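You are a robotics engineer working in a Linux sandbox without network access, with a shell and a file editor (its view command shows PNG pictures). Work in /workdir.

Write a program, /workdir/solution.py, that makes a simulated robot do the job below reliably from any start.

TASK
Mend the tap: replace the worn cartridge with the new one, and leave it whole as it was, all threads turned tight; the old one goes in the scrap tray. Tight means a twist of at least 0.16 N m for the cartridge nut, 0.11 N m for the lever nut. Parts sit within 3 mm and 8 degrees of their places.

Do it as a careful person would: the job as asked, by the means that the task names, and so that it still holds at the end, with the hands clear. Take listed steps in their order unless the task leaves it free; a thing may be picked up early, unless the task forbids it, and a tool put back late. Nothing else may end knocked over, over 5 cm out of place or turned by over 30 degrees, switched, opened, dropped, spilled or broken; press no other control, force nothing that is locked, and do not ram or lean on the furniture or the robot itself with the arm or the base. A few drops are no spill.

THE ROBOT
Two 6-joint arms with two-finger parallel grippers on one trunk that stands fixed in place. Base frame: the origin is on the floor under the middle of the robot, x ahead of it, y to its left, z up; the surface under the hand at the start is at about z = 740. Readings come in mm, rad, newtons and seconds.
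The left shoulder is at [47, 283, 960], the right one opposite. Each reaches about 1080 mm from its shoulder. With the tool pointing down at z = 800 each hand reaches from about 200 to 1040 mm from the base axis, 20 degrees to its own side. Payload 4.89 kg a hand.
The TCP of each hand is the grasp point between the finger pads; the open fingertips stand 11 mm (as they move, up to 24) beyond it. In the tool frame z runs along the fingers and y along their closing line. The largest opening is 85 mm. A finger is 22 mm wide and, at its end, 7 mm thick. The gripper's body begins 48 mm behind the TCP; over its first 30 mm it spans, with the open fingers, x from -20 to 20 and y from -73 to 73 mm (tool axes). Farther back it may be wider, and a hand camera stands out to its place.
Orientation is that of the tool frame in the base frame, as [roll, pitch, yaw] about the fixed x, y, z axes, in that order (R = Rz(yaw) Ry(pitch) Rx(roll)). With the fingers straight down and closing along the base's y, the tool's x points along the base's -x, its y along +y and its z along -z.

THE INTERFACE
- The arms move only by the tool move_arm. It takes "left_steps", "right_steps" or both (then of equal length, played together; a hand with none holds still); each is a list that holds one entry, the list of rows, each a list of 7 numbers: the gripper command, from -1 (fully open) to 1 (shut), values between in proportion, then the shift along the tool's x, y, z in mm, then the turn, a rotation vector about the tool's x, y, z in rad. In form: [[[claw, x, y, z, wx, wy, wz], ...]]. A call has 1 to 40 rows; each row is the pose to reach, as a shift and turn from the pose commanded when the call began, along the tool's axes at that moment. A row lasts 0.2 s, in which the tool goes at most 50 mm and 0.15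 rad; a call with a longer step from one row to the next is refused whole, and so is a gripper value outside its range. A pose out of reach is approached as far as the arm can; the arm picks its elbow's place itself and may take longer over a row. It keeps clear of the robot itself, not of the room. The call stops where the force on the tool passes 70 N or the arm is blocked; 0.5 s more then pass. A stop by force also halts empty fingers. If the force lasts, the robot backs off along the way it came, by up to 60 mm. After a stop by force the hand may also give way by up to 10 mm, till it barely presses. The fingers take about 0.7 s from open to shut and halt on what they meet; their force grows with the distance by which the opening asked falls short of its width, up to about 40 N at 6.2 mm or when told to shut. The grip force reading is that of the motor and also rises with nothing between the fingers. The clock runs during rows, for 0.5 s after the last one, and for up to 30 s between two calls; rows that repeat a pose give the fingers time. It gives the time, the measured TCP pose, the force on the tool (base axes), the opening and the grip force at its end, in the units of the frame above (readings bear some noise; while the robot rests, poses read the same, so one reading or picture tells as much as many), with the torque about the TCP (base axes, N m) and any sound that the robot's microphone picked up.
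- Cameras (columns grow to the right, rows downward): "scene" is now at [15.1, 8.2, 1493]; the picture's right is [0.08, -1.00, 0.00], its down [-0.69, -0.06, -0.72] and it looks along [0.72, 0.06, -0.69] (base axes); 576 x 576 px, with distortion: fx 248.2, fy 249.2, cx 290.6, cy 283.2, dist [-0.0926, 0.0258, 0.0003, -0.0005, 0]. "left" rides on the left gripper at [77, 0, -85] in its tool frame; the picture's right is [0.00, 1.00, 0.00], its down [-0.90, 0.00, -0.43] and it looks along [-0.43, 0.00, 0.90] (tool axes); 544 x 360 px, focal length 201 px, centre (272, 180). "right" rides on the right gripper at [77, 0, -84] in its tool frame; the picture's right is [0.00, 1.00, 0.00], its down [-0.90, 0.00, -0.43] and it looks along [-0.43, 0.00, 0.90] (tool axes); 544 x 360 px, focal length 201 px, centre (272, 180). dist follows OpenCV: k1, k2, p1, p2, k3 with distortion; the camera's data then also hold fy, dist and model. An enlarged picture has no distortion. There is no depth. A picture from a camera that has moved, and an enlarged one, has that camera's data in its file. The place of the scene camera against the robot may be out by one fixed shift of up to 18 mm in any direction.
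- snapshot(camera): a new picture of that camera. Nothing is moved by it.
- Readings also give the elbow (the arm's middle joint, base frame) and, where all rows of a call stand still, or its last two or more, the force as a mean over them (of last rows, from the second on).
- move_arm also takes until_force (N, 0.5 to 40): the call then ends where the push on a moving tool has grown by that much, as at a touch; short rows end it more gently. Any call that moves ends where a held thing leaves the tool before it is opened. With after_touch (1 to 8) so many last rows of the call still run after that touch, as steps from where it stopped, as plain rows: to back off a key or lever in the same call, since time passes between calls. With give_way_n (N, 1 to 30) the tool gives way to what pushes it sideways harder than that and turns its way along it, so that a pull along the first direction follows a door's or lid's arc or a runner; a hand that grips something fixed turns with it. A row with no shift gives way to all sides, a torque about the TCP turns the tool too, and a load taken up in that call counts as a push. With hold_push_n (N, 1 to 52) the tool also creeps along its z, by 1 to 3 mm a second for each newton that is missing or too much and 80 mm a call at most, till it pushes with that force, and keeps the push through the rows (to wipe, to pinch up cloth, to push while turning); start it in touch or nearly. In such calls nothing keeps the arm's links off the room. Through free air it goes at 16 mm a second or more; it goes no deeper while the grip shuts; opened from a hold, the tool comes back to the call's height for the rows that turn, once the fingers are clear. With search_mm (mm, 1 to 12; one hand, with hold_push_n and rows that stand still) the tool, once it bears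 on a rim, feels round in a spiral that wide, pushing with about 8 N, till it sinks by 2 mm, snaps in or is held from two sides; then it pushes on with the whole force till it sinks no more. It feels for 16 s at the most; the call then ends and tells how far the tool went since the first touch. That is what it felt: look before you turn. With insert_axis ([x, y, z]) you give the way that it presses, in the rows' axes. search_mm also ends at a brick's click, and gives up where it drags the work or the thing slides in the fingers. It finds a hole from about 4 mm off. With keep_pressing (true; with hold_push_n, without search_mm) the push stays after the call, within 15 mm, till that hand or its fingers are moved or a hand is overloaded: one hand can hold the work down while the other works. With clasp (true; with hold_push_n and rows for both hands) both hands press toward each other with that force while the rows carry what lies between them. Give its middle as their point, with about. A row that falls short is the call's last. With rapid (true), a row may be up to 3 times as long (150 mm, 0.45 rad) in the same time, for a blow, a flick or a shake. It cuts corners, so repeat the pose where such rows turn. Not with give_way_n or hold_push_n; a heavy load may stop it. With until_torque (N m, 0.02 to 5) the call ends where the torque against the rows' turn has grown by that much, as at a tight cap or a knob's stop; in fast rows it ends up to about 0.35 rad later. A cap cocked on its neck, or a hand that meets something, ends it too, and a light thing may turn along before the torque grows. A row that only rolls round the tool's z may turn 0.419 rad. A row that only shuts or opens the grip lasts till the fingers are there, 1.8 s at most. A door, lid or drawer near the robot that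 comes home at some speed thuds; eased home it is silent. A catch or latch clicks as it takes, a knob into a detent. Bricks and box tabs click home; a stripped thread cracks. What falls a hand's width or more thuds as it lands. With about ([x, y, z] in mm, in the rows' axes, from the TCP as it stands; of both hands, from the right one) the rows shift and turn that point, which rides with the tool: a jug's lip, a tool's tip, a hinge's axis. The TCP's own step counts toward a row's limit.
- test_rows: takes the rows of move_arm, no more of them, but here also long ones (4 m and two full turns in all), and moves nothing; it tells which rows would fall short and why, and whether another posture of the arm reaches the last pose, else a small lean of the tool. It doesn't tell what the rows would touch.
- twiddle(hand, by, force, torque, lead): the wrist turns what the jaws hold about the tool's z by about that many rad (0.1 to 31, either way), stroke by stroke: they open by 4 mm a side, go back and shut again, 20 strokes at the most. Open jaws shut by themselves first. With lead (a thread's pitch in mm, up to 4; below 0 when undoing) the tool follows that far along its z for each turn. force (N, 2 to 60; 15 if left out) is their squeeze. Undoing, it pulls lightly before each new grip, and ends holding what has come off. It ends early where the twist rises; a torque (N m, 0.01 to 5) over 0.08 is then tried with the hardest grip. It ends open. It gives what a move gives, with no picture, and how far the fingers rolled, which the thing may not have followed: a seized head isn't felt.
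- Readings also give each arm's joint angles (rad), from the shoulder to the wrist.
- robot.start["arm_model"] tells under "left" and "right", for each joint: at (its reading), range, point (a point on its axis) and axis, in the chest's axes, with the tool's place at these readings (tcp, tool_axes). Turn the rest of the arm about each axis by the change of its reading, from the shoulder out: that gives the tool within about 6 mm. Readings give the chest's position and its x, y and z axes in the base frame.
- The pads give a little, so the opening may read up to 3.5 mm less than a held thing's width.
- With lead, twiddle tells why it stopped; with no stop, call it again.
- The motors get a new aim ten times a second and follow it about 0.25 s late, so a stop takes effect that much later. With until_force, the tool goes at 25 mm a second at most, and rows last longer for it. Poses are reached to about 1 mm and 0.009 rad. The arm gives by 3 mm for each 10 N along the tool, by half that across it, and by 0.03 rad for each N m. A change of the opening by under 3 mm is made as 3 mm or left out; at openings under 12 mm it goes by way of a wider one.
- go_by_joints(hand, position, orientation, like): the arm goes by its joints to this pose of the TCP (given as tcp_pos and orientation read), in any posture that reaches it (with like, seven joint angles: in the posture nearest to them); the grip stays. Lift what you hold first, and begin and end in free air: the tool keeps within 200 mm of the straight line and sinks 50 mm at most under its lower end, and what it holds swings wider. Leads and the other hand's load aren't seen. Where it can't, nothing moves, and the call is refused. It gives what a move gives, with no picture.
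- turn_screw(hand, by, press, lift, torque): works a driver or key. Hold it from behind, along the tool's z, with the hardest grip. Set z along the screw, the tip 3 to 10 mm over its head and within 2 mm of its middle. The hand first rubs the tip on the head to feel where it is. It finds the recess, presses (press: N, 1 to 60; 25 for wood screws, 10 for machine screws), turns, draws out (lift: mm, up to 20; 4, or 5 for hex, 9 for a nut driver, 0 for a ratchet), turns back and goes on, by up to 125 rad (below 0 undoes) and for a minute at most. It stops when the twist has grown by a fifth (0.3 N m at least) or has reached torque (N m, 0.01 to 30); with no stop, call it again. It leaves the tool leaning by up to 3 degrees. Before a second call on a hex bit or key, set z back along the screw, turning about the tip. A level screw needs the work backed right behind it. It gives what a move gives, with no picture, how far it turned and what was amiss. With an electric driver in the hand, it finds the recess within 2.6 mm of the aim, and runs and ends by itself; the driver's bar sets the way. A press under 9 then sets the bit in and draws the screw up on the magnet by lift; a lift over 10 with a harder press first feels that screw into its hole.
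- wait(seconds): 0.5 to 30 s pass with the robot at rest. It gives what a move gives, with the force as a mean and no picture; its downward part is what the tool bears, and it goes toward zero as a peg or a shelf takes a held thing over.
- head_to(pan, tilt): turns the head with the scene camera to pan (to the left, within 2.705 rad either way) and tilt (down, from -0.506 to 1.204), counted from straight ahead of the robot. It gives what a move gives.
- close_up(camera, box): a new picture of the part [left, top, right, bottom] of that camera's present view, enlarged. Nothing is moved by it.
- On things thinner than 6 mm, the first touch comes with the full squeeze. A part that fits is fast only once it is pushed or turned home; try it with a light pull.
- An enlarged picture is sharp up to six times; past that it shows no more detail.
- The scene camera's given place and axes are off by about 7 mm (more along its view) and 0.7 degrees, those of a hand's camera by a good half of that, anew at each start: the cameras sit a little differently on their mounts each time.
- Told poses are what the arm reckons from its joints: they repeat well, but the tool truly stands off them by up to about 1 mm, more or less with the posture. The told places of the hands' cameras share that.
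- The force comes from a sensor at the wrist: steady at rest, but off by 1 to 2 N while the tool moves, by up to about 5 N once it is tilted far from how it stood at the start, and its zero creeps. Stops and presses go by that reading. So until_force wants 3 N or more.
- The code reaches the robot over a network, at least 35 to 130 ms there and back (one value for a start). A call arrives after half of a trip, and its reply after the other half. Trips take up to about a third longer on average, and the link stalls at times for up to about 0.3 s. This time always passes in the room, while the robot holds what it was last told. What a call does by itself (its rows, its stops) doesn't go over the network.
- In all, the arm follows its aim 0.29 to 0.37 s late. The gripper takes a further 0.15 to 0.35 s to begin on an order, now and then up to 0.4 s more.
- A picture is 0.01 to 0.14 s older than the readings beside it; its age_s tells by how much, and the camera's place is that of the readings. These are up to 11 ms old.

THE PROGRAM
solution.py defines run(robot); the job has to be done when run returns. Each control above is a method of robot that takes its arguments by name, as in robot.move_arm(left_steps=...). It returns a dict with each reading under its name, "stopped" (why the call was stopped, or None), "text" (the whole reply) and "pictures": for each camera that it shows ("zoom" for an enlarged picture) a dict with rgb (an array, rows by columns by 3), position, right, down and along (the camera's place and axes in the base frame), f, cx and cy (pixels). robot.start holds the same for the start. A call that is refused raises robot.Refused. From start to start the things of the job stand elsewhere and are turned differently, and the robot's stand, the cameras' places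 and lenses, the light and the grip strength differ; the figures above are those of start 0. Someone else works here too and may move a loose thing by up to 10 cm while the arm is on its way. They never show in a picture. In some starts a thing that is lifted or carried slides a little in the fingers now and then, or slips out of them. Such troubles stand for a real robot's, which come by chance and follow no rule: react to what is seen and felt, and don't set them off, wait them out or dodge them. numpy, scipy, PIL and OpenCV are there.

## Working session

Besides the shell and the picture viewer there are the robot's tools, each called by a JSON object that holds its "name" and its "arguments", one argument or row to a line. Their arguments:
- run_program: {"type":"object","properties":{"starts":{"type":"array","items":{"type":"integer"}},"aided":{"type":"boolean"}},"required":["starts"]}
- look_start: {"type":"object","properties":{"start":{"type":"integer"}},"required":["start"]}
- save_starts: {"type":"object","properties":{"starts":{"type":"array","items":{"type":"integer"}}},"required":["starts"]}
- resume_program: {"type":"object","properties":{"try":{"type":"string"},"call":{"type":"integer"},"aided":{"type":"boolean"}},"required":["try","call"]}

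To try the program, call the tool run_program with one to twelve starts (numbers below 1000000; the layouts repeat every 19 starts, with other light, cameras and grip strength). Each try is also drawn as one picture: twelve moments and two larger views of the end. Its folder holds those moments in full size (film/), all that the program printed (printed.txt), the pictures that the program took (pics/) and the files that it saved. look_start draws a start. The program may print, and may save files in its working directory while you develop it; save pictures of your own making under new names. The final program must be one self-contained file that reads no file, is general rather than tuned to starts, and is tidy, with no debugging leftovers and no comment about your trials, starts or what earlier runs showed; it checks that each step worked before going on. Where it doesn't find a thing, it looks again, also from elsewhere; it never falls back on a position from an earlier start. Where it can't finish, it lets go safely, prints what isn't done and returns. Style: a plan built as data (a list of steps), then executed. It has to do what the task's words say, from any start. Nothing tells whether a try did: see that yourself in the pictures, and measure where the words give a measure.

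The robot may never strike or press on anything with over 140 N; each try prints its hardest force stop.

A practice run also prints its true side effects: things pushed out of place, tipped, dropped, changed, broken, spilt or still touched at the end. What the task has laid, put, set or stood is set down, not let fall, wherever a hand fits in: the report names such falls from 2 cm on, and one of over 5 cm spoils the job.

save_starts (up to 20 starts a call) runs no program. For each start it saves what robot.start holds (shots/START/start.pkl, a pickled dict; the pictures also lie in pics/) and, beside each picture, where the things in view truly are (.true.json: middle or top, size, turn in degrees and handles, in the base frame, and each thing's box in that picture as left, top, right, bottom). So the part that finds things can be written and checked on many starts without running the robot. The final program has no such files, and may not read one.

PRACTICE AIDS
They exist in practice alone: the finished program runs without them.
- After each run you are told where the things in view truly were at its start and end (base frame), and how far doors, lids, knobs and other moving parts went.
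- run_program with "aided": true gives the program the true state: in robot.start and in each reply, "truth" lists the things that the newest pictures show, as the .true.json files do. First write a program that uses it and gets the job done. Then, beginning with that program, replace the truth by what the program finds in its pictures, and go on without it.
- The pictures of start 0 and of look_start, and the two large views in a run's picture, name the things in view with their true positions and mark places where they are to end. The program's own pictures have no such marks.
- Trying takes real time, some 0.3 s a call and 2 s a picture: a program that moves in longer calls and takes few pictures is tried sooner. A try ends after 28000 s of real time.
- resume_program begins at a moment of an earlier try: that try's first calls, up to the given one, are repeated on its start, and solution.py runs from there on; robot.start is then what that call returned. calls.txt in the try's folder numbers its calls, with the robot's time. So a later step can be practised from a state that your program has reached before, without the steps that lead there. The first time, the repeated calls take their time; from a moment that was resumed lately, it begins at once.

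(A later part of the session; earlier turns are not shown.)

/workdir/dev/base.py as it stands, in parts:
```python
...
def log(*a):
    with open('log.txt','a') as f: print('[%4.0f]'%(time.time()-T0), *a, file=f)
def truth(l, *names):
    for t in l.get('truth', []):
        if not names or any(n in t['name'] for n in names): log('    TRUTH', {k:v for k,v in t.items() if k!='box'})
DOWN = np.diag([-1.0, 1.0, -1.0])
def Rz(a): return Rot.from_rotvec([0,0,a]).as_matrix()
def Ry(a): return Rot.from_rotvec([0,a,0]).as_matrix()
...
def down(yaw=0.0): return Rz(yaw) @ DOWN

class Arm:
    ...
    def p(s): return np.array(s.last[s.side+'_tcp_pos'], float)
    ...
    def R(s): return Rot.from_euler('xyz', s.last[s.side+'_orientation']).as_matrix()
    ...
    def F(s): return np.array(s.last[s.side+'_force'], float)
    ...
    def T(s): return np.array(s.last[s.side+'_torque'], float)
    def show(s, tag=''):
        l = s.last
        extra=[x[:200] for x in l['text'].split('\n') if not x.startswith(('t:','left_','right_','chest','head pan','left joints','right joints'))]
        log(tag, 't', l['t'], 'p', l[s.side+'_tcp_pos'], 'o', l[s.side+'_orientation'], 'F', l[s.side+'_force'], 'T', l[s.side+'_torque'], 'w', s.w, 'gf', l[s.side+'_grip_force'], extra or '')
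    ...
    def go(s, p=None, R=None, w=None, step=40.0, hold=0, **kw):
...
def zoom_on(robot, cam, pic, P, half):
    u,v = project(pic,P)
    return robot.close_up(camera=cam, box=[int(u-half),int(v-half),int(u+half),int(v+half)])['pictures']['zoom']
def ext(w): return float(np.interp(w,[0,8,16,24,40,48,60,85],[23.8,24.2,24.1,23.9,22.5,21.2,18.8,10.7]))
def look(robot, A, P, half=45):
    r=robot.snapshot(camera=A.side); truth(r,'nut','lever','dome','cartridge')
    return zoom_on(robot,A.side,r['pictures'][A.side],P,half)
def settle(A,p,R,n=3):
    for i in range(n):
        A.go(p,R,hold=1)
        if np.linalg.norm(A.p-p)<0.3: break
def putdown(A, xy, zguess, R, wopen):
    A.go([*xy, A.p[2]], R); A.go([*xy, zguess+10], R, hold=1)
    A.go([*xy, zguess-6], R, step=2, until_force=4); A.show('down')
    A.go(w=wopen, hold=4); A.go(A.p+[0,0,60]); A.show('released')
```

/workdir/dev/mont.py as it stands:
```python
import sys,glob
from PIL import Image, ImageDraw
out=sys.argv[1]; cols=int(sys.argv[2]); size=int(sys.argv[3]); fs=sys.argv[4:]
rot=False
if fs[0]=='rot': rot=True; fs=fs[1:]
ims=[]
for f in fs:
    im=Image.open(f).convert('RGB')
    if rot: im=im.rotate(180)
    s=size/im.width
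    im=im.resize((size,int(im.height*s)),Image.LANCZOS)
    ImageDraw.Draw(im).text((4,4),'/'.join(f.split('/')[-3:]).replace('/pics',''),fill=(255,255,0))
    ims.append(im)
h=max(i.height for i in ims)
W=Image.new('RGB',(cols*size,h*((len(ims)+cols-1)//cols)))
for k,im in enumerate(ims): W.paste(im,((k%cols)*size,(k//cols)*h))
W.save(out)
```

```bash
cd /workdir; d=$(ls -d runs/* | tail -1); echo $d; cut -c1-220 $d/log.txt; python3 dev/mont.py pics/m2.png 3 544 $(ls $d/pics/*zoom.png); tail -3 $d/calls.txt
```

```text
runs/007_start0
[ 122] lifted t 203.8 p [749.8, 150.6, 990.7] o [-3.138, 0.003, -0.71] F [0.6, 0.1, -1.0] T [0.03, 0.11, -0.01] w 24.0 gf 40.2 
[ 132] down t 214.0 p [699.7, 330.8, 767.5] o [-3.141, -0.002, -3.142] F [0.5, -0.2, 0.8] T [0.05, 0.07, 0.01] w 24.0 gf 39.9 ["stopped in row 7 (left hand): the force on the tool changed by as much as was asked; the com
[ 134] released t 217.6 p [699.8, 330.3, 826.8] o [-3.141, -0.002, -3.142] F [0.2, 0.4, -0.6] T [-0.02, 0.03, -0.02] w 39.7 gf 0.0 
[ 137]     TRUTH {'name': 'new cartridge', 'centre': [614.0, 80.0, 778.0], 'size': [25.0, 25.0, 76.0], 'yaw': 179.0, 'tilt': 0, 'foot_top_z': [740.0, 816.0]}
[ 137]     TRUTH {'name': 'mixer lever', 'centre': [714.0, 150.0, 898.0], 'size': [47.0, 118.0, 22.0], 'yaw': -90.0, 'tilt': 0, 'foot_top_z': [887.0, 909.0]}
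[ 137]     TRUTH {'name': 'dome cover', 'centre': [750.0, 150.0, 870.0], 'size': [49.0, 49.0, 28.0], 'yaw': -90.0, 'tilt': 0, 'foot_top_z': [856.0, 884.0]}
[ 137]     TRUTH {'name': 'lever nut', 'centre': [700.0, 331.0, 747.0], 'size': [24.0, 24.0, 15.0], 'yaw': -90.0, 'tilt': 0, 'foot_top_z': [740.0, 755.0]}
[ 137]     TRUTH {'name': 'worn cartridge', 'centre': [750.0, 150.0, 880.0], 'size': [25.0, 25.0, 76.0], 'yaw': -90.0, 'tilt': 0, 'foot_top_z': [842.0, 918.0]}
[ 142] lever grip t 228.2 p [750.2, 150.2, 912.2] o [-3.14, -0.002, 3.142] F [0.0, -0.2, 2.3] T [0.07, 0.06, -0.01] w 46.7 gf 38.9 
[ 142]     TRUTH {'name': 'new cartridge', 'centre': [614.0, 80.0, 778.0], 'size': [25.0, 25.0, 76.0], 'yaw': 179.0, 'tilt': 0, 'foot_top_z': [740.0, 816.0]}
[ 142]     TRUTH {'name': 'mixer lever', 'centre': [714.0, 150.0, 898.0], 'size': [47.0, 118.0, 22.0], 'yaw': -90.0, 'tilt': 0, 'foot_top_z': [887.0, 909.0]}
[ 142]     TRUTH {'name': 'dome cover', 'centre': [750.0, 150.0, 870.0], 'size': [49.0, 49.0, 28.0], 'yaw': -90.0, 'tilt': 0, 'foot_top_z': [856.0, 884.0]}
[ 142]     TRUTH {'name': 'lever nut', 'centre': [700.0, 331.0, 747.0], 'size': [24.0, 24.0, 15.0], 'yaw': -90.0, 'tilt': 0, 'foot_top_z': [740.0, 755.0]}
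[ 142]     TRUTH {'name': 'worn cartridge', 'centre': [750.0, 150.0, 880.0], 'size': [25.0, 25.0, 76.0], 'yaw': -90.0, 'tilt': 0, 'foot_top_z': [842.0, 918.0]}
[ 144] pull t 229.8 p [749.9, 150.3, 915.1] o [3.142, -0.002, 3.142] F [0.5, -0.5, -1.8] T [0.09, 0.07, -0.01] w 46.7 gf 39.0 
[ 145] pull t 231.1 p [750.1, 150.3, 919.4] o [3.142, -0.002, 3.142] F [0.6, 0.6, -1.1] T [-0.06, 0.1, -0.01] w 46.7 gf 39.4 
[ 147] pull t 232.5 p [750.0, 150.2, 923.6] o [3.142, -0.002, 3.142] F [0.5, 0.1, -2.1] T [0.02, 0.06, -0.02] w 46.7 gf 39.4 
[ 148] pull t 233.9 p [750.1, 150.1, 927.7] o [3.142, -0.002, 3.142] F [0.3, -0.4, -1.7] T [0.09, 0.06, -0.01] w 46.7 gf 39.6 
[ 150] lever up t 235.7 p [749.8, 149.7, 970.1] o [3.142, -0.002, 3.142] F [0.4, -0.5, -1.9] T [0.09, 0.05, 0.0] w 46.7 gf 39.7 
[ 156] down t 242.0 p [720.9, 420.5, 765.5] o [3.142, 0.005, -3.141] F [0.7, -0.5, 0.8] T [0.1, 0.06, 0.0] w 46.7 gf 39.4 ["stopped in row 8 (left hand): the force on the tool changed by as much as was asked; the command
[ 157] released t 245.3 p [720.8, 420.5, 824.7] o [3.142, 0.005, -3.141] F [0.2, -0.2, -0.7] T [0.06, 0.04, -0.02] w 65.1 gf 0.1 
[ 158]     TRUTH {'name': 'new cartridge', 'centre': [614.0, 80.0, 778.0], 'size': [25.0, 25.0, 76.0], 'yaw': 179.0, 'tilt': 0, 'foot_top_z': [740.0, 816.0]}
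[ 158]     TRUTH {'name': 'mixer lever', 'centre': [685.0, 420.0, 751.0], 'size': [47.0, 118.0, 22.0], 'yaw': -90.0, 'tilt': 0, 'foot_top_z': [740.0, 762.0]}
[ 158]     TRUTH {'name': 'dome cover', 'centre': [750.0, 150.0, 870.0], 'size': [49.0, 49.0, 28.0], 'yaw': -90.0, 'tilt': 0, 'foot_top_z': [856.0, 884.0]}
[ 158]     TRUTH {'name': 'lever nut', 'centre': [700.0, 331.0, 747.0], 'size': [24.0, 24.0, 15.0], 'yaw': -90.0, 'tilt': 0, 'foot_top_z': [740.0, 755.0]}
[ 158]     TRUTH {'name': 'worn cartridge', 'centre': [750.0, 150.0, 880.0], 'size': [25.0, 25.0, 76.0], 'yaw': -90.0, 'tilt': 0, 'foot_top_z': [842.0, 918.0]}
[ 161]     TRUTH {'name': 'new cartridge', 'centre': [614.0, 80.0, 778.0], 'size': [25.0, 25.0, 76.0], 'yaw': 179.0, 'tilt': 0, 'foot_top_z': [740.0, 816.0]}
[ 161]     TRUTH {'name': 'mixer lever', 'centre': [685.0, 420.0, 751.0], 'size': [47.0, 118.0, 22.0], 'yaw': -90.0, 'tilt': 0, 'foot_top_z': [740.0, 762.0]}
[ 161]     TRUTH {'name': 'dome cover', 'centre': [750.0, 150.0, 870.0], 'size': [49.0, 49.0, 28.0], 'yaw': -90.0, 'tilt': 0, 'foot_top_z': [856.0, 884.0]}
[ 161]     TRUTH {'name': 'lever nut', 'centre': [700.0, 331.0, 747.0], 'size': [24.0, 24.0, 15.0], 'yaw': -90.0, 'tilt': 0, 'foot_top_z': [740.0, 755.0]}
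[ 161]     TRUTH {'name': 'worn cartridge', 'centre': [750.0, 150.0, 880.0], 'size': [25.0, 25.0, 76.0], 'yaw': -90.0, 'tilt': 0, 'foot_top_z': [842.0, 918.0]}
[ 163]     TRUTH {'name': 'new cartridge', 'centre': [614.0, 80.0, 778.0], 'size': [25.0, 25.0, 76.0], 'yaw': 179.0, 'tilt': 0, 'foot_top_z': [740.0, 816.0]}
[ 163]     TRUTH {'name': 'mixer lever', 'centre': [685.0, 420.0, 751.0], 'size': [47.0, 118.0, 22.0], 'yaw': -90.0, 'tilt': 0, 'foot_top_z': [740.0, 762.0]}
[ 163]     TRUTH {'name': 'cartridge nut', 'centre': [750.0, 150.0, 869.0], 'size': [42.0, 42.0, 16.0], 'yaw': -90.0, 'tilt': 0, 'foot_top_z': [861.0, 877.0]}
[ 163]     TRUTH {'name': 'dome cover', 'centre': [750.0, 150.0, 870.0], 'size': [49.0, 49.0, 28.0], 'yaw': -90.0, 'tilt': 0, 'foot_top_z': [856.0, 884.0]}
[ 163]     TRUTH {'name': 'lever nut', 'centre': [700.0, 331.0, 747.0], 'size': [24.0, 24.0, 15.0], 'yaw': -90.0, 'tilt': 0, 'foot_top_z': [740.0, 755.0]}
[ 163]     TRUTH {'name': 'worn cartridge', 'centre': [750.0, 150.0, 880.0], 'size': [25.0, 25.0, 76.0], 'yaw': -90.0, 'tilt': 0, 'foot_top_z': [842.0, 918.0]}
[ 167] dome grip t 259.4 p [749.9, 150.2, 884.0] o [-3.14, -0.007, -3.142] F [1.3, -2.9, -0.1] T [-0.02, 0.1, 0.03] w 48.9 gf 39.7 
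[ 168]     TRUTH {'name': 'new cartridge', 'centre': [614.0, 80.0, 778.0], 'size': [25.0, 25.0, 76.0], 'yaw': 179.0, 'tilt': 0, 'foot_top_z': [740.0, 816.0]}
[ 168]     TRUTH {'name': 'mixer lever', 'centre': [685.0, 420.0, 751.0], 'size': [47.0, 118.0, 22.0], 'yaw': -90.0, 'tilt': 0, 'foot_top_z': [740.0, 762.0]}
[ 168]     TRUTH {'name': 'cartridge nut', 'centre': [750.0, 150.0, 869.0], 'size': [42.0, 42.0, 16.0], 'yaw': -90.0, 'tilt': 0, 'foot_top_z': [861.0, 877.0]}
[ 168]     TRUTH {'name': 'dome cover', 'centre': [750.0, 150.0, 870.0], 'size': [49.0, 49.0, 28.0], 'yaw': -90.0, 'tilt': 0, 'foot_top_z': [856.0, 884.0]}
[ 168]     TRUTH {'name': 'lever nut', 'centre': [700.0, 331.0, 747.0], 'size': [24.0, 24.0, 15.0], 'yaw': -90.0, 'tilt': 0, 'foot_top_z': [740.0, 755.0]}
[ 168]     TRUTH {'name': 'worn cartridge', 'centre': [750.0, 150.0, 880.0], 'size': [25.0, 25.0, 76.0], 'yaw': -90.0, 'tilt': 0, 'foot_top_z': [842.0, 918.0]}
[ 169] pull t 261.0 p [749.9, 150.2, 884.0] o [-3.14, -0.007, -3.142] F [2.8, -3.8, -7.8] T [0.0, -0.01, 0.03] w 48.9 gf 39.8 
[ 170] pull t 262.3 p [749.9, 150.3, 884.0] o [-3.136, -0.009, 3.14] F [5.0, -4.4, -15.9] T [-0.09, -0.05, -0.01] w 48.9 gf 39.1 
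[ 172] pull t 263.9 p [749.9, 151.3, 895.8] o [-3.14, -0.007, 3.14] F [-0.1, 0.0, -0.4] T [0.02, 0.01, 0.0] w 48.9 gf 39.7 ['heard: pop']
[ 173] pull t 265.3 p [750.0, 151.3, 899.4] o [-3.14, -0.007, 3.14] F [-0.1, 0.1, -0.6] T [0.01, 0.0, -0.01] w 48.9 gf 39.1 
[ 175] dome up t 267.6 p [749.7, 149.2, 970.1] o [-3.14, 0.002, 3.14] F [0.1, -0.1, -1.3] T [0.04, 0.04, -0.04] w 48.9 gf 39.4 
[ 180] down t 273.8 p [599.9, 330.1, 768.0] o [3.14, -0.002, 3.14] F [-0.2, 0.0, 0.5] T [0.01, -0.05, 0.0] w 48.9 gf 39.5 ["stopped in row 8 (left hand): the force on the tool changed by as much as was asked; the command
[ 182] released t 277.1 p [599.7, 330.1, 828.3] o [3.14, 0.0, 3.14] F [-0.1, -0.6, -0.8] T [0.14, 0.0, -0.02] w 65.6 gf 0.0 
[ 182]     TRUTH {'name': 'new cartridge', 'centre': [614.0, 80.0, 778.0], 'size': [25.0, 25.0, 76.0], 'yaw': 179.0, 'tilt': 0, 'foot_top_z': [740.0, 816.0]}
[ 182]     TRUTH {'name': 'mixer lever', 'centre': [685.0, 420.0, 751.0], 'size': [47.0, 118.0, 22.0], 'yaw': -90.0, 'tilt': 0, 'foot_top_z': [740.0, 762.0]}
[ 182]     TRUTH {'name': 'cartridge nut', 'centre': [750.0, 150.0, 869.0], 'size': [42.0, 42.0, 16.0], 'yaw': -90.0, 'tilt': 0, 'foot_top_z': [861.0, 877.0]}
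[ 182]     TRUTH {'name': 'dome cover', 'centre': [600.0, 330.0, 754.0], 'size': [49.0, 49.0, 28.0], 'yaw': -90.0, 'tilt': 0, 'foot_top_z': [740.0, 768.0]}
[ 182]     TRUTH {'name': 'lever nut', 'centre': [700.0, 331.0, 747.0], 'size': [24.0, 24.0, 15.0], 'yaw': -90.0, 'tilt': 0, 'foot_top_z': [740.0, 755.0]}
[ 182]     TRUTH {'name': 'worn cartridge', 'centre': [750.0, 150.0, 880.0], 'size': [25.0, 25.0, 76.0], 'yaw': -90.0, 'tilt': 0, 'foot_top_z': [842.0, 918.0]}
[ 185]     TRUTH {'name': 'new cartridge', 'centre': [614.0, 80.0, 778.0], 'size': [25.0, 25.0, 76.0], 'yaw': 179.0, 'tilt': 0, 'foot_top_z': [740.0, 816.0]}
[ 185]     TRUTH {'name': 'mixer lever', 'centre': [685.0, 420.0, 751.0], 'size': [47.0, 118.0, 22.0], 'yaw': -90.0, 'tilt': 0, 'foot_top_z': [740.0, 762.0]}
[ 185]     TRUTH {'name': 'cartridge nut', 'centre': [750.0, 150.0, 869.0], 'size': [42.0, 42.0, 16.0], 'yaw': -90.0, 'tilt': 0, 'foot_top_z': [861.0, 877.0]}
[ 185]     TRUTH {'name': 'dome cover', 'centre': [600.0, 330.0, 754.0], 'size': [49.0, 49.0, 28.0], 'yaw': -90.0, 'tilt': 0, 'foot_top_z': [740.0, 768.0]}
[ 185]     TRUTH {'name': 'lever nut', 'centre': [700.0, 331.0, 747.0], 'size': [24.0, 24.0, 15.0], 'yaw': -90.0, 'tilt': 0, 'foot_top_z': [740.0, 755.0]}
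[ 185]     TRUTH {'name': 'worn cartridge', 'centre': [750.0, 150.0, 880.0], 'size': [25.0, 25.0, 76.0], 'yaw': -90.0, 'tilt': 0, 'foot_top_z': [842.0, 918.0]}
[ 187]     TRUTH {'name': 'new cartridge', 'centre': [614.0, 80.0, 778.0], 'size': [25.0, 25.0, 76.0], 'yaw': 179.0, 'tilt': 0, 'foot_top_z': [740.0, 816.0]}
[ 187]     TRUTH {'name': 'mixer lever', 'centre': [685.0, 420.0, 751.0], 'size': [47.0, 118.0, 22.0], 'yaw': -90.0, 'tilt': 0, 'foot_top_z': [740.0, 762.0]}
[ 187]     TRUTH {'name': 'cartridge nut', 'centre': [750.0, 150.0, 869.0], 'size': [42.0, 42.0, 16.0], 'yaw': -90.0, 'tilt': 0, 'foot_top_z': [861.0, 877.0]}
[ 187]     TRUTH {'name': 'dome cover', 'centre': [600.0, 330.0, 754.0], 'size': [49.0, 49.0, 28.0], 'yaw': -90.0, 'tilt': 0, 'foot_top_z': [740.0, 768.0]}
[ 187]     TRUTH {'name': 'lever nut', 'centre': [700.0, 331.0, 747.0], 'size': [24.0, 24.0, 15.0], 'yaw': -90.0, 'tilt': 0, 'foot_top_z': [740.0, 755.0]}
[ 187]     TRUTH {'name': 'worn cartridge', 'centre': [750.0, 150.0, 880.0], 'size': [25.0, 25.0, 76.0], 'yaw': -90.0, 'tilt': 0, 'foot_top_z': [842.0, 918.0]}
103 283.4 s move_arm
104 283.5 s snapshot
105 283.6 s close_up
```

View /workdir/pics/m2.png

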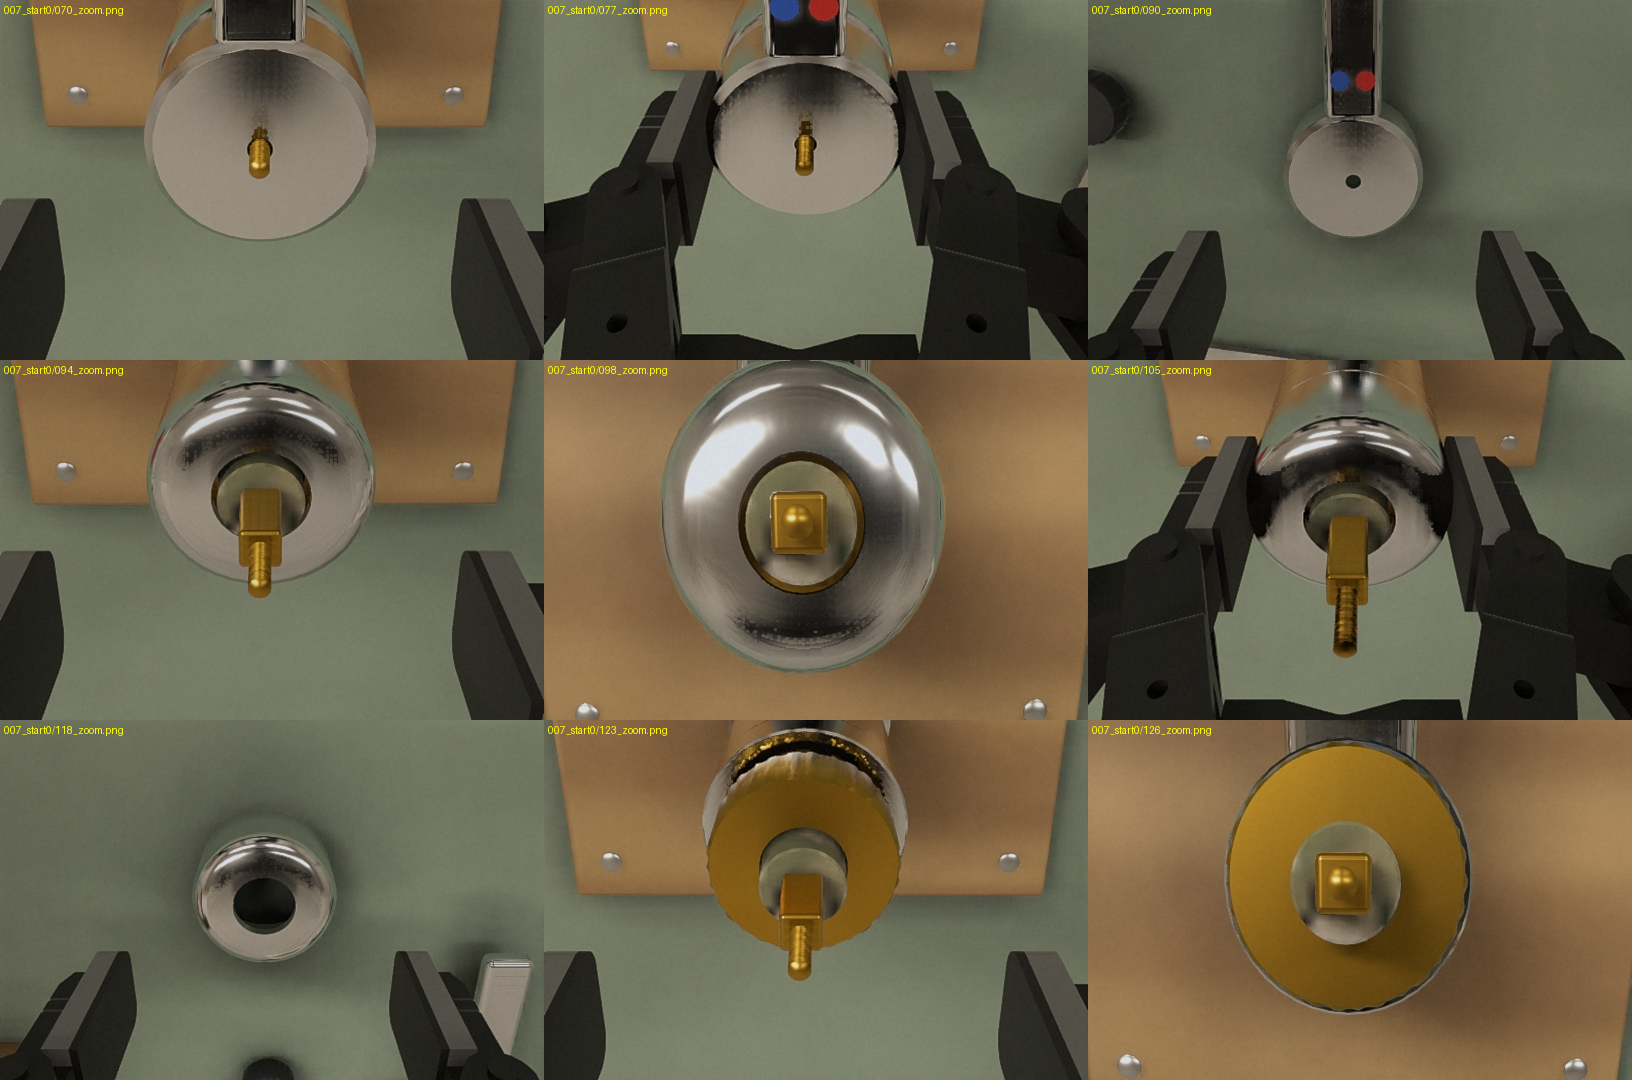

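```bash
cd /workdir; python3 - <<'EOF'
s=open('dev/base.py').read()
a=s.index("def truth("); b=s.index("DOWN = np")
s=s[:a]+"""def truth(l, *names):
    log('    TRUTH', [(t['name'], t.get('centre'), t['yaw'], t.get('tilt')) for t in l.get('truth', []) if any(n in t['name'] for n in names)])
"""+s[b:]
s=s.replace("def look(robot, A, P, half=45):\n    r=robot.snapshot(camera=A.side); truth(r,'nut','lever','dome','cartridge')","def look(robot, A, P, half=45, names=()):\n    r=robot.snapshot(camera=A.side)\n    if names: truth(r,*names)")
s=s.replace("x[:200]","x[:70]")
s+='''
def spin(A, a, dz=0.0, hold=0, rate=0.4, **kw):
    n=int(np.ceil(abs(a)/rate))
    rows=[[A.claw,0,0,dz*k/n,0,0,a*k/n] for k in range(1,n+1)]
    return A.rows(rows+[rows[-1]]*hold, **kw)
def claw(A,w,n=1):
    A.claw=float(np.clip(1-2*w/85.0,-1,1)); return A.rows([[A.claw,0,0,0,0,0,0]]*n)
def q6(A): return A.last[A.side+'_joint angles'][6]
'''
open('dev/base.py','w').write(s)
EOF
cat > dev/e1.py <<'EOF'
def run(robot):
    L = Arm(robot,'left'); T=np.array([750,150.])
    L.go([*T,940],down(0),w=56); settle(L,[*T,885.5],down(0))
    for k in range(5):
        spin(L,q6(L)+2.8); L.show('back')
        claw(L,0); L.show('grip')
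        if k==0:
            for j in range(4): spin(L,-0.05,hold=1); L.show('  crack')
        for j in range(3):
            spin(L,-1.8,-1.5*1.8/6.283,hold=1); L.show('  turn')
        truth(robot.snapshot(camera='left'),'cartridge nut')
        z=L.p[2]
        L.rows([[1,0,0,-1,0,0,0],[1,0,0,-2,0,0,0],[1,0,0,-2,0,0,0]]); L.show('pull')
        if L.p[2]-z>1.5 and L.F[2]>-3: break
        L.rows([[1,0,0,2,0,0,0]]*2)
        claw(L,54)
    look(robot,L,[*T,880],70,['cartridge nut'])
EOF
cat dev/base.py dev/e1.py > solution.py
cat > dev/last.sh <<'EOF'
cd /workdir; d=$(ls -d runs/* | tail -1); echo $d; cut -c1-${1:-200} $d/log.txt; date; tail -1 $d/calls.txt; python3 dev/mont.py pics/m2.png 3 544 $(ls $d/pics/*zoom.png)
EOF
```

```text
(no output)
```

{"name": "resume_program", "arguments": {
  "try": "007_start0",
  "call": 103,
  "aided": true
}}

```text
start 0: the program ran to its end; ended at 352 s after 44 calls; force stops 0; side effects: mx ring is still touched; picture: runs/008_start0/film.png
truly, at the start (base frame, mm): new cartridge middle [614.0, 80.0, 778.0], turned 179.0 degrees; mixer lever middle [714.0, 150.0, 898.0], turned -90.0 degrees; dome cover middle [750.0, 150.0, 870.0], turned -90.0 degrees; lever nut middle [750.0, 150.0, 916.0], turned -90.0 degrees; scrap top [760.0, -130.0, 744.0], turned -90.0 degrees
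truly, at the end (base frame, mm): new cartridge middle [614.0, 80.0, 778.0], turned 179.0 degrees; mixer lever middle [685.0, 420.0, 751.0], turned -90.0 degrees; cartridge nut middle [750.0, 150.0, 876.0], turned 73.0 degrees; dome cover middle [600.0, 330.0, 754.0], turned -90.0 degrees; lever nut middle [700.0, 331.0, 747.0], turned -90.0 degrees; worn cartridge middle [750.0, 150.0, 880.0], turned -90.0 degrees; scrap top [760.0, -130.0, 744.0], turned -90.0 degrees; scrap tray middle [760.0, -130.0, 754.0], turned -90.0 degrees; tap leaflet middle [940.0, 534.0, 873.0], turned -100.0 degrees
```

```bash
bash /workdir/dev/last.sh
```

```text
runs/008_start0
[ 195] back t 290.7 p [749.9, 149.6, 885.3] o [-3.136, 0.002, 0.15] F [0.0, -0.4, -0.1] T [0.08, 0.02, -0.01] w 55.6 gf 0.0 
[ 197] grip t 292.9 p [749.9, 150.0, 885.5] o [-3.136, 0.002, 0.15] F [0.2, 0.0, 0.3] T [0.07, 0.05, 0.0] w 41.6 gf 39.4 
[ 198]   crack t 294.1 p [749.8, 150.0, 885.5] o [-3.14, 0.002, 0.194] F [0.2, -0.7, -0.2] T [0.13, 0.04, -0.15] w 41.3 gf 38.9 
[ 199]   crack t 295.3 p [749.8, 150.0, 885.5] o [-3.14, 0.002, 0.241] F [0.1, 0.1, 0.4] T [0.09, 0.04, -0.3] w 40.8 gf 37.4 
[ 201]   crack t 296.4 p [749.8, 150.0, 885.5] o [-3.14, 0.002, 0.29] F [0.4, 0.2, -0.1] T [0.04, 0.09, -0.3] w 40.8 gf 37.8 
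[ 203]   crack t 297.6 p [749.8, 150.0, 885.5] o [-3.14, 0.002, 0.337] F [0.0, 0.5, 0.1] T [-0.01, 0.02, -0.3] w 40.8 gf 37.6 
[ 206]   turn t 299.6 p [750.0, 150.2, 885.9] o [-3.14, 0.002, 2.149] F [-0.2, 0.0, 0.4] T [0.03, -0.03, -0.05] w 40.8 gf 37.3 
[ 209]   turn t 301.6 p [750.0, 150.4, 886.3] o [-3.14, 0.002, -2.335] F [-0.4, -0.3, -0.3] T [0.14, -0.02, -0.03] w 40.8 gf 36.7 
[ 212]   turn t 303.6 p [749.8, 150.1, 886.8] o [-3.14, 0.002, -0.539] F [0.0, -0.1, -0.2] T [0.04, 0.05, -0.05] w 40.8 gf 37.4 
[ 212]     TRUTH [('cartridge nut', [750.0, 150.0, 871.0], -134.0, 0)]
[ 214] pull t 305.0 p [749.8, 150.1, 886.8] o [-3.14, 0.002, -0.539] F [0.3, -0.2, -6.0] T [0.04, 0.02, -0.01] w 40.8 gf 37.1 
[ 219] back t 311.0 p [749.8, 149.9, 886.8] o [-3.14, 0.0, 0.157] F [0.1, 0.5, 0.2] T [-0.04, 0.04, -0.01] w 54.0 gf 0.1 
[ 221] grip t 313.0 p [749.7, 150.0, 887.0] o [-3.138, 0.0, 0.155] F [0.1, 0.3, 0.1] T [-0.01, 0.01, -0.01] w 41.6 gf 39.5 
[ 224]   turn t 315.0 p [750.1, 150.1, 887.3] o [-3.14, 0.0, 1.953] F [0.6, 0.0, 0.0] T [0.02, 0.05, -0.05] w 41.6 gf 39.8 
[ 226]   turn t 317.0 p [750.1, 150.4, 887.7] o [-3.14, 0.0, -2.531] F [-0.4, 0.3, -0.3] T [0.02, -0.04, -0.06] w 41.6 gf 39.4 
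[ 229]   turn t 318.9 p [749.9, 150.2, 888.3] o [-3.139, 0.0, -0.733] F [-0.4, 0.2, 0.3] T [-0.02, 0.0, -0.04] w 41.6 gf 39.8 
[ 229]     TRUTH [('cartridge nut', [750.0, 150.0, 872.0], 175.0, 0)]
[ 231] pull t 320.4 p [749.9, 150.2, 888.3] o [-3.14, 0.0, -0.733] F [0.0, 0.0, -5.7] T [0.01, -0.04, -0.02] w 41.6 gf 39.4 
[ 235] back t 326.6 p [749.8, 150.1, 888.0] o [-3.14, 0.002, 0.152] F [0.1, 0.1, -0.2] T [0.01, 0.02, -0.01] w 54.8 gf 0.1 
[ 237] grip t 328.7 p [749.8, 150.1, 888.1] o [-3.14, 0.002, 0.152] F [0.1, 0.4, 0.0] T [-0.01, 0.01, 0.02] w 40.8 gf 39.3 
[ 240]   turn t 330.7 p [750.1, 150.0, 888.5] o [-3.14, 0.002, 1.949] F [0.4, 0.2, 0.0] T [0.01, 0.02, -0.06] w 40.8 gf 39.8 
[ 243]   turn t 332.6 p [750.1, 150.3, 888.9] o [-3.141, 0.002, -2.531] F [-0.4, 0.7, -0.6] T [0.06, -0.15, -0.05] w 40.8 gf 39.8 
[ 247]   turn t 334.6 p [749.8, 150.3, 889.3] o [3.141, 0.002, -0.733] F [-0.5, 0.0, 0.0] T [0.04, -0.02, -0.05] w 40.8 gf 39.4 
[ 247]     TRUTH [('cartridge nut', [750.0, 150.0, 873.0], 124.0, 0)]
[ 249] pull t 336.1 p [749.8, 150.3, 889.3] o [3.141, 0.002, -0.733] F [0.1, -0.2, -5.6] T [0.05, -0.01, -0.04] w 40.8 gf 40.0 
[ 253] back t 342.2 p [749.8, 150.1, 889.0] o [-3.138, 0.002, 0.153] F [-0.1, 0.2, -0.6] T [0.0, 0.01, 0.0] w 54.0 gf 0.2 
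[ 255] grip t 344.5 p [749.8, 150.1, 889.1] o [-3.138, 0.002, 0.152] F [-0.1, 0.5, -0.4] T [-0.04, -0.01, 0.0] w 41.6 gf 39.2 
[ 257]   turn t 346.4 p [750.0, 149.9, 889.6] o [-3.138, 0.002, 1.948] F [0.7, 0.1, 0.0] T [0.03, 0.08, -0.05] w 41.6 gf 39.0 
[ 259]   turn t 348.4 p [749.9, 149.8, 889.8] o [-3.141, 0.0, -2.532] F [-0.3, 0.1, 0.5] T [0.0, -0.03, -0.01] w 41.6 gf 38.9 
[ 262]   turn t 350.4 p [749.9, 149.8, 890.0] o [3.14, 0.0, -0.73] F [-0.2, 0.4, -0.2] T [-0.02, -0.02, -0.03] w 41.6 gf 39.2 
[ 263]     TRUTH [('cartridge nut', [750.0, 150.0, 874.0], 73.0, 0)]
[ 264] pull t 351.8 p [750.1, 150.0, 891.8] o [3.14, 0.0, -0.731] F [-0.5, 0.4, -1.0] T [-0.01, -0.05, -0.01] w 41.6 gf 39.2 
[ 265]     TRUTH [('cartridge nut', [750.0, 150.0, 876.0], 73.0, 0)]
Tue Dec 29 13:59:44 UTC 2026
147 352.0 s close_up
```

```bash
cd /workdir; cat > dev/e1.py <<'EOF'
def run(robot):
    L = Arm(robot,'left'); T=np.array([750,150.])
    L.go([*T,960]); L.go([*T,960],down(0))
    putdown(L,[520,330],762,down(0),56)
    look(robot,L,[520,330,750],70,['cartridge nut'])
    L.go([520,330,1000]); L.go([T[0]+77,T[1],940],down(0),w=30,hold=2)
    look(robot,L,[*T,880])
    L.go([T[0],T[1],960],down(0),w=30,hold=2)
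    look(robot,L,[*T,880])
    settle(L,[*T,913],down(0)); claw(L,0); L.show('grip stem')
    look(robot,L,[*T,890],60)
    for k in range(6):
        L.go(L.p+[0,0,4],step=2,hold=1); L.show('pull')
    L.go([*T,990],down(0),step=10); L.show('up')
    look(robot,L,[*T,950],60,['worn'])
    L.go([T[0]+77,T[1],990],down(0),hold=2)
    look(robot,L,[*T,860],30)
    L.go([T[0]+47,T[1],990],down(0),hold=2)
    look(robot,L,[*T,860],30)
    L.go([600,100,1100],Ry(0.0)@down(0))
    L.go([600,100,1100],Ry(1.0)@down(0),hold=2)
    sc=robot.snapshot(camera='scene')['pictures']['scene']
    zoom_on(robot,'scene',sc,L.p+L.R[:,2]*50,25)
    L.go([600,100,1100],down(0),hold=2)
EOF
cat dev/base.py dev/e1.py > solution.py
```

```text
(no output)
```

{"name": "resume_program", "arguments": {
  "try": "008_start0",
  "call": 147,
  "aided": true
}}

```text
start 0: the program ran to its end; ended at 401 s after 42 calls; force stops 0; side effects: mx worn is still touched; picture: runs/009_start0/film.png
truly, at the start (base frame, mm): new cartridge middle [614.0, 80.0, 778.0], turned 179.0 degrees; mixer lever middle [714.0, 150.0, 898.0], turned -90.0 degrees; dome cover middle [750.0, 150.0, 870.0], turned -90.0 degrees; lever nut middle [750.0, 150.0, 916.0], turned -90.0 degrees; scrap top [760.0, -130.0, 744.0], turned -90.0 degrees
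truly, at the end (base frame, mm): new cartridge middle [614.0, 80.0, 778.0], turned 179.0 degrees; mixer lever middle [685.0, 420.0, 751.0], turned -90.0 degrees; cartridge nut middle [520.0, 330.0, 748.0], turned -65.0 degrees; dome cover middle [600.0, 330.0, 754.0], turned -90.0 degrees; lever nut middle [700.0, 331.0, 747.0], turned -90.0 degrees; worn cartridge middle [600.0, 100.0, 1066.0], turned -90.0 degrees; scrap top [760.0, -130.0, 744.0], turned -90.0 degrees
```

```bash
bash /workdir/dev/last.sh
```

```text
runs/009_start0
[  90] down t 363.9 p [520.4, 329.8, 764.2] o [-3.14, 0.001, 3.142] F [0.1, -0.1, 0.4] T [0.07, -0.01, 0.01] w 41.6 gf 39.5 ['stopped in row 7 (left hand): the force on the tool changed by as much']
[  92] released t 367.2 p [520.4, 329.7, 824.0] o [-3.14, 0.001, 3.142] F [-0.5, 0.6, -1.0] T [-0.04, -0.06, -0.02] w 55.9 gf 0.0 
[  92]     TRUTH [('cartridge nut', [520.0, 330.0, 748.0], -65.0, 0)]
[ 102] grip stem t 379.6 p [750.2, 150.1, 913.0] o [-3.14, -0.007, -3.142] F [-0.3, 0.4, -0.2] T [-0.04, -0.01, -0.01] w 8.1 gf 40.5 
[ 104] pull t 381.2 p [750.2, 150.2, 913.4] o [-3.14, -0.009, -3.142] F [-0.1, 0.3, -10.0] T [-0.03, -0.03, -0.01] w 8.1 gf 39.9 
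[ 105] pull t 382.5 p [750.4, 150.3, 917.9] o [-3.14, -0.009, -3.142] F [-0.8, 0.5, -9.9] T [-0.03, -0.05, -0.02] w 8.1 gf 39.9 
[ 106] pull t 383.9 p [750.6, 150.3, 925.3] o [-3.14, -0.007, -3.142] F [0.0, 0.3, -9.5] T [-0.01, 0.01, -0.01] w 8.1 gf 40.2 
[ 108] pull t 385.3 p [750.6, 150.1, 928.5] o [-3.14, -0.009, -3.142] F [-0.5, 0.2, -10.2] T [-0.01, -0.01, -0.01] w 8.1 gf 40.6 
[ 109] pull t 386.7 p [750.5, 150.1, 934.6] o [-3.14, -0.007, -3.142] F [-0.1, 0.5, -6.1] T [0.03, 0.08, -0.01] w 8.1 gf 40.0 
[ 110] pull t 388.1 p [750.4, 150.2, 937.6] o [-3.14, -0.007, -3.142] F [-0.3, -0.1, -7.1] T [0.06, 0.01, -0.02] w 8.1 gf 40.0 
[ 112] up t 390.0 p [750.0, 149.9, 989.1] o [-3.14, 0.005, -3.142] F [-0.3, -0.1, -0.8] T [0.05, -0.04, -0.02] w 8.1 gf 40.4 
[ 113]     TRUTH [('worn cartridge', [750.0, 150.0, 956.0], -90.0, 1)]
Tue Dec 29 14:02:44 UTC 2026
189 401.1 s move_arm
```

View /workdir/pics/m2.png

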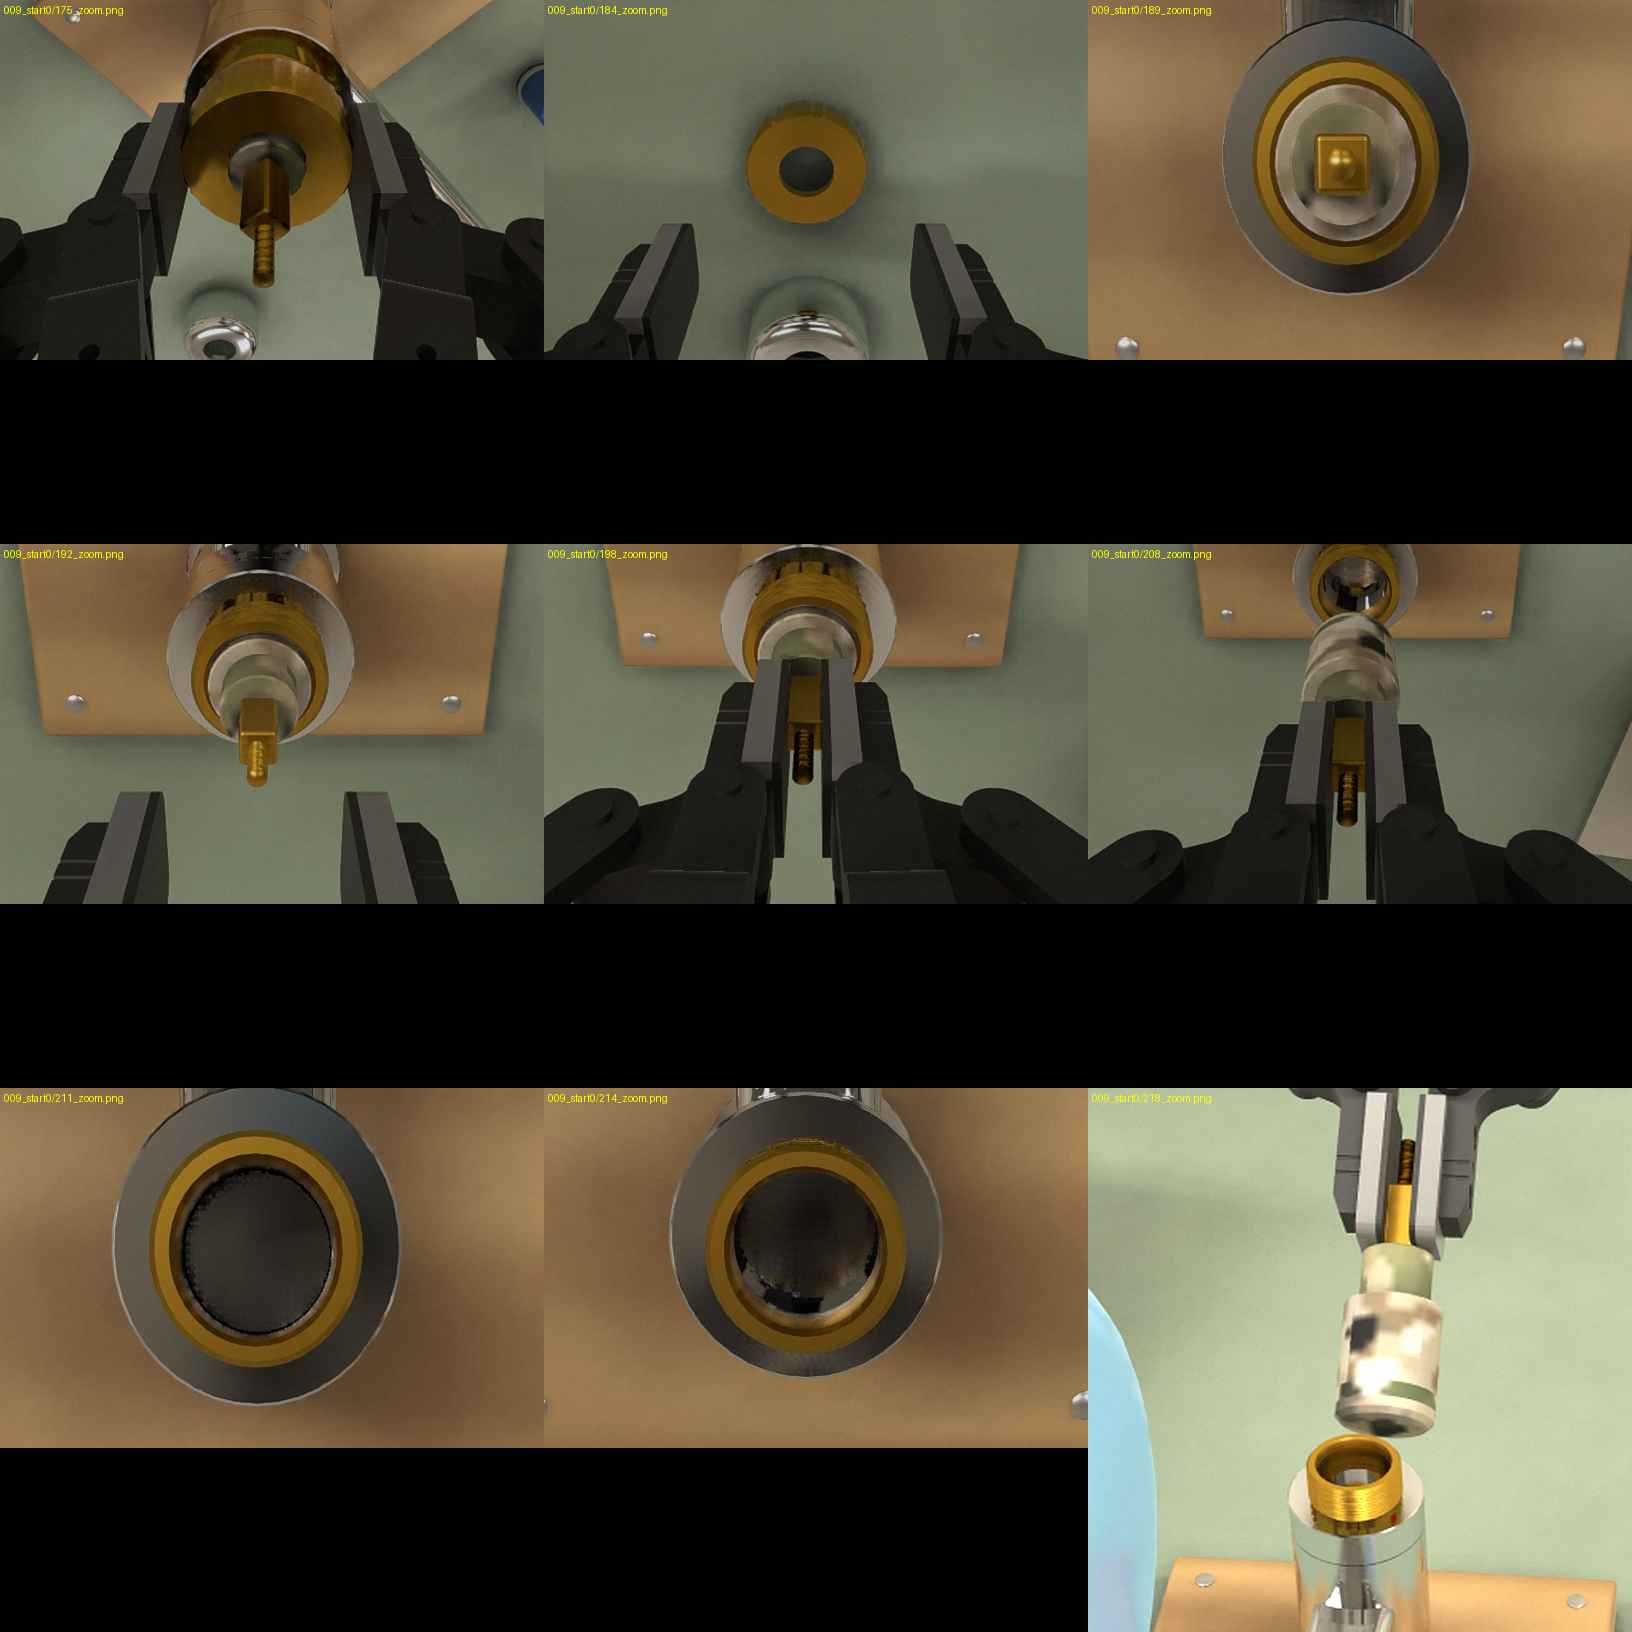

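```bash
cd /workdir; cat > dev/e1.py <<'EOF'
def run(robot):
    L = Arm(robot,'left'); T=np.array([750,150.])
    L.go([600,-100,1000],down(0)); L.go([760,-130,900],down(0))
    putdown(L,[760,-130],815,down(0),30)
    look(robot,L,[760,-130,750],90,['worn'])
    L.go([700,-100,900]); L.go([614,80,900],down(0))
    settle(L,[614,80,811],down(-0.017)); claw(L,0); L.show('grip new')
    look(robot,L,[614,80,790],60,['new'])
    L.go([614,80,990]); L.go([*T,990],down(0)); settle(L,[*T,948],down(0))
    look(robot,L,[*T,890],60,['new'])
    for k in range(10):
        L.go(L.p+[0,0,-4],step=2,hold=1); L.show('push')
        if L.F[2]>25: break
    claw(L,30); L.go([*T,980]); look(robot,L,[*T,890],60,['new'])
    L.go([520,330,980],down(0),w=56); settle(L,[520,330,764],down(0)); claw(L,0); L.show('grip nut')
    L.go([520,330,980]); L.go([*T,980],down(0)); settle(L,[*T,950],down(0)); spin(L,q6(L)-2.8); settle(L,[*T,950],L.R)
    look(robot,L,[*T,925],60,['cartridge nut'])
    L.go([*T,880],step=3,until_force=4); L.show('nut down')
    look(robot,L,[*T,880],60,['cartridge nut'])
    for k in range(6):
        if k: spin(L,q6(L)-2.8); claw(L,0); L.show('grip')
        else: L.rows([[1,0,0,1,0,0,0]]*2); L.show('press')
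        for j in range(3):
            spin(L,1.8,1.5*1.8/6.283,hold=1,rate=0.2,until_torque=0.15); L.show('  turn')
            if L.last['stopped']: break
        truth(robot.snapshot(camera='left'),'cartridge nut')
        if L.last['stopped']: break
        claw(L,54)
EOF
cat dev/base.py dev/e1.py > solution.py
```

```text
(no output)
```

{"name": "resume_program", "arguments": {
  "try": "009_start0",
  "call": 189,
  "aided": true
}}

```text
start 0: the program ran to its end; ended at 530 s after 82 calls; force stops 0; side effects: mx ring is still touched; picture: runs/010_start0/film.png
truly, at the start (base frame, mm): new cartridge middle [614.0, 80.0, 778.0], turned 179.0 degrees; mixer lever middle [714.0, 150.0, 898.0], turned -90.0 degrees; dome cover middle [750.0, 150.0, 870.0], turned -90.0 degrees; lever nut middle [750.0, 150.0, 916.0], turned -90.0 degrees; scrap top [760.0, -130.0, 744.0], turned -90.0 degrees
truly, at the end (base frame, mm): new cartridge middle [750.0, 150.0, 880.0], turned -180.0 degrees; mixer lever middle [685.0, 420.0, 751.0], turned -90.0 degrees; cartridge nut middle [750.0, 150.0, 869.0], turned 30.0 degrees; dome cover middle [600.0, 330.0, 754.0], turned -90.0 degrees; lever nut middle [700.0, 331.0, 747.0], turned -90.0 degrees; worn cartridge middle [760.0, -130.0, 782.0], turned -90.0 degrees; scrap top [760.0, -130.0, 744.0], turned -90.0 degrees; scrap tray middle [760.0, -130.0, 754.0], turned -90.0 degrees; tap leaflet middle [940.0, 534.0, 873.0], turned -100.0 degrees
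```

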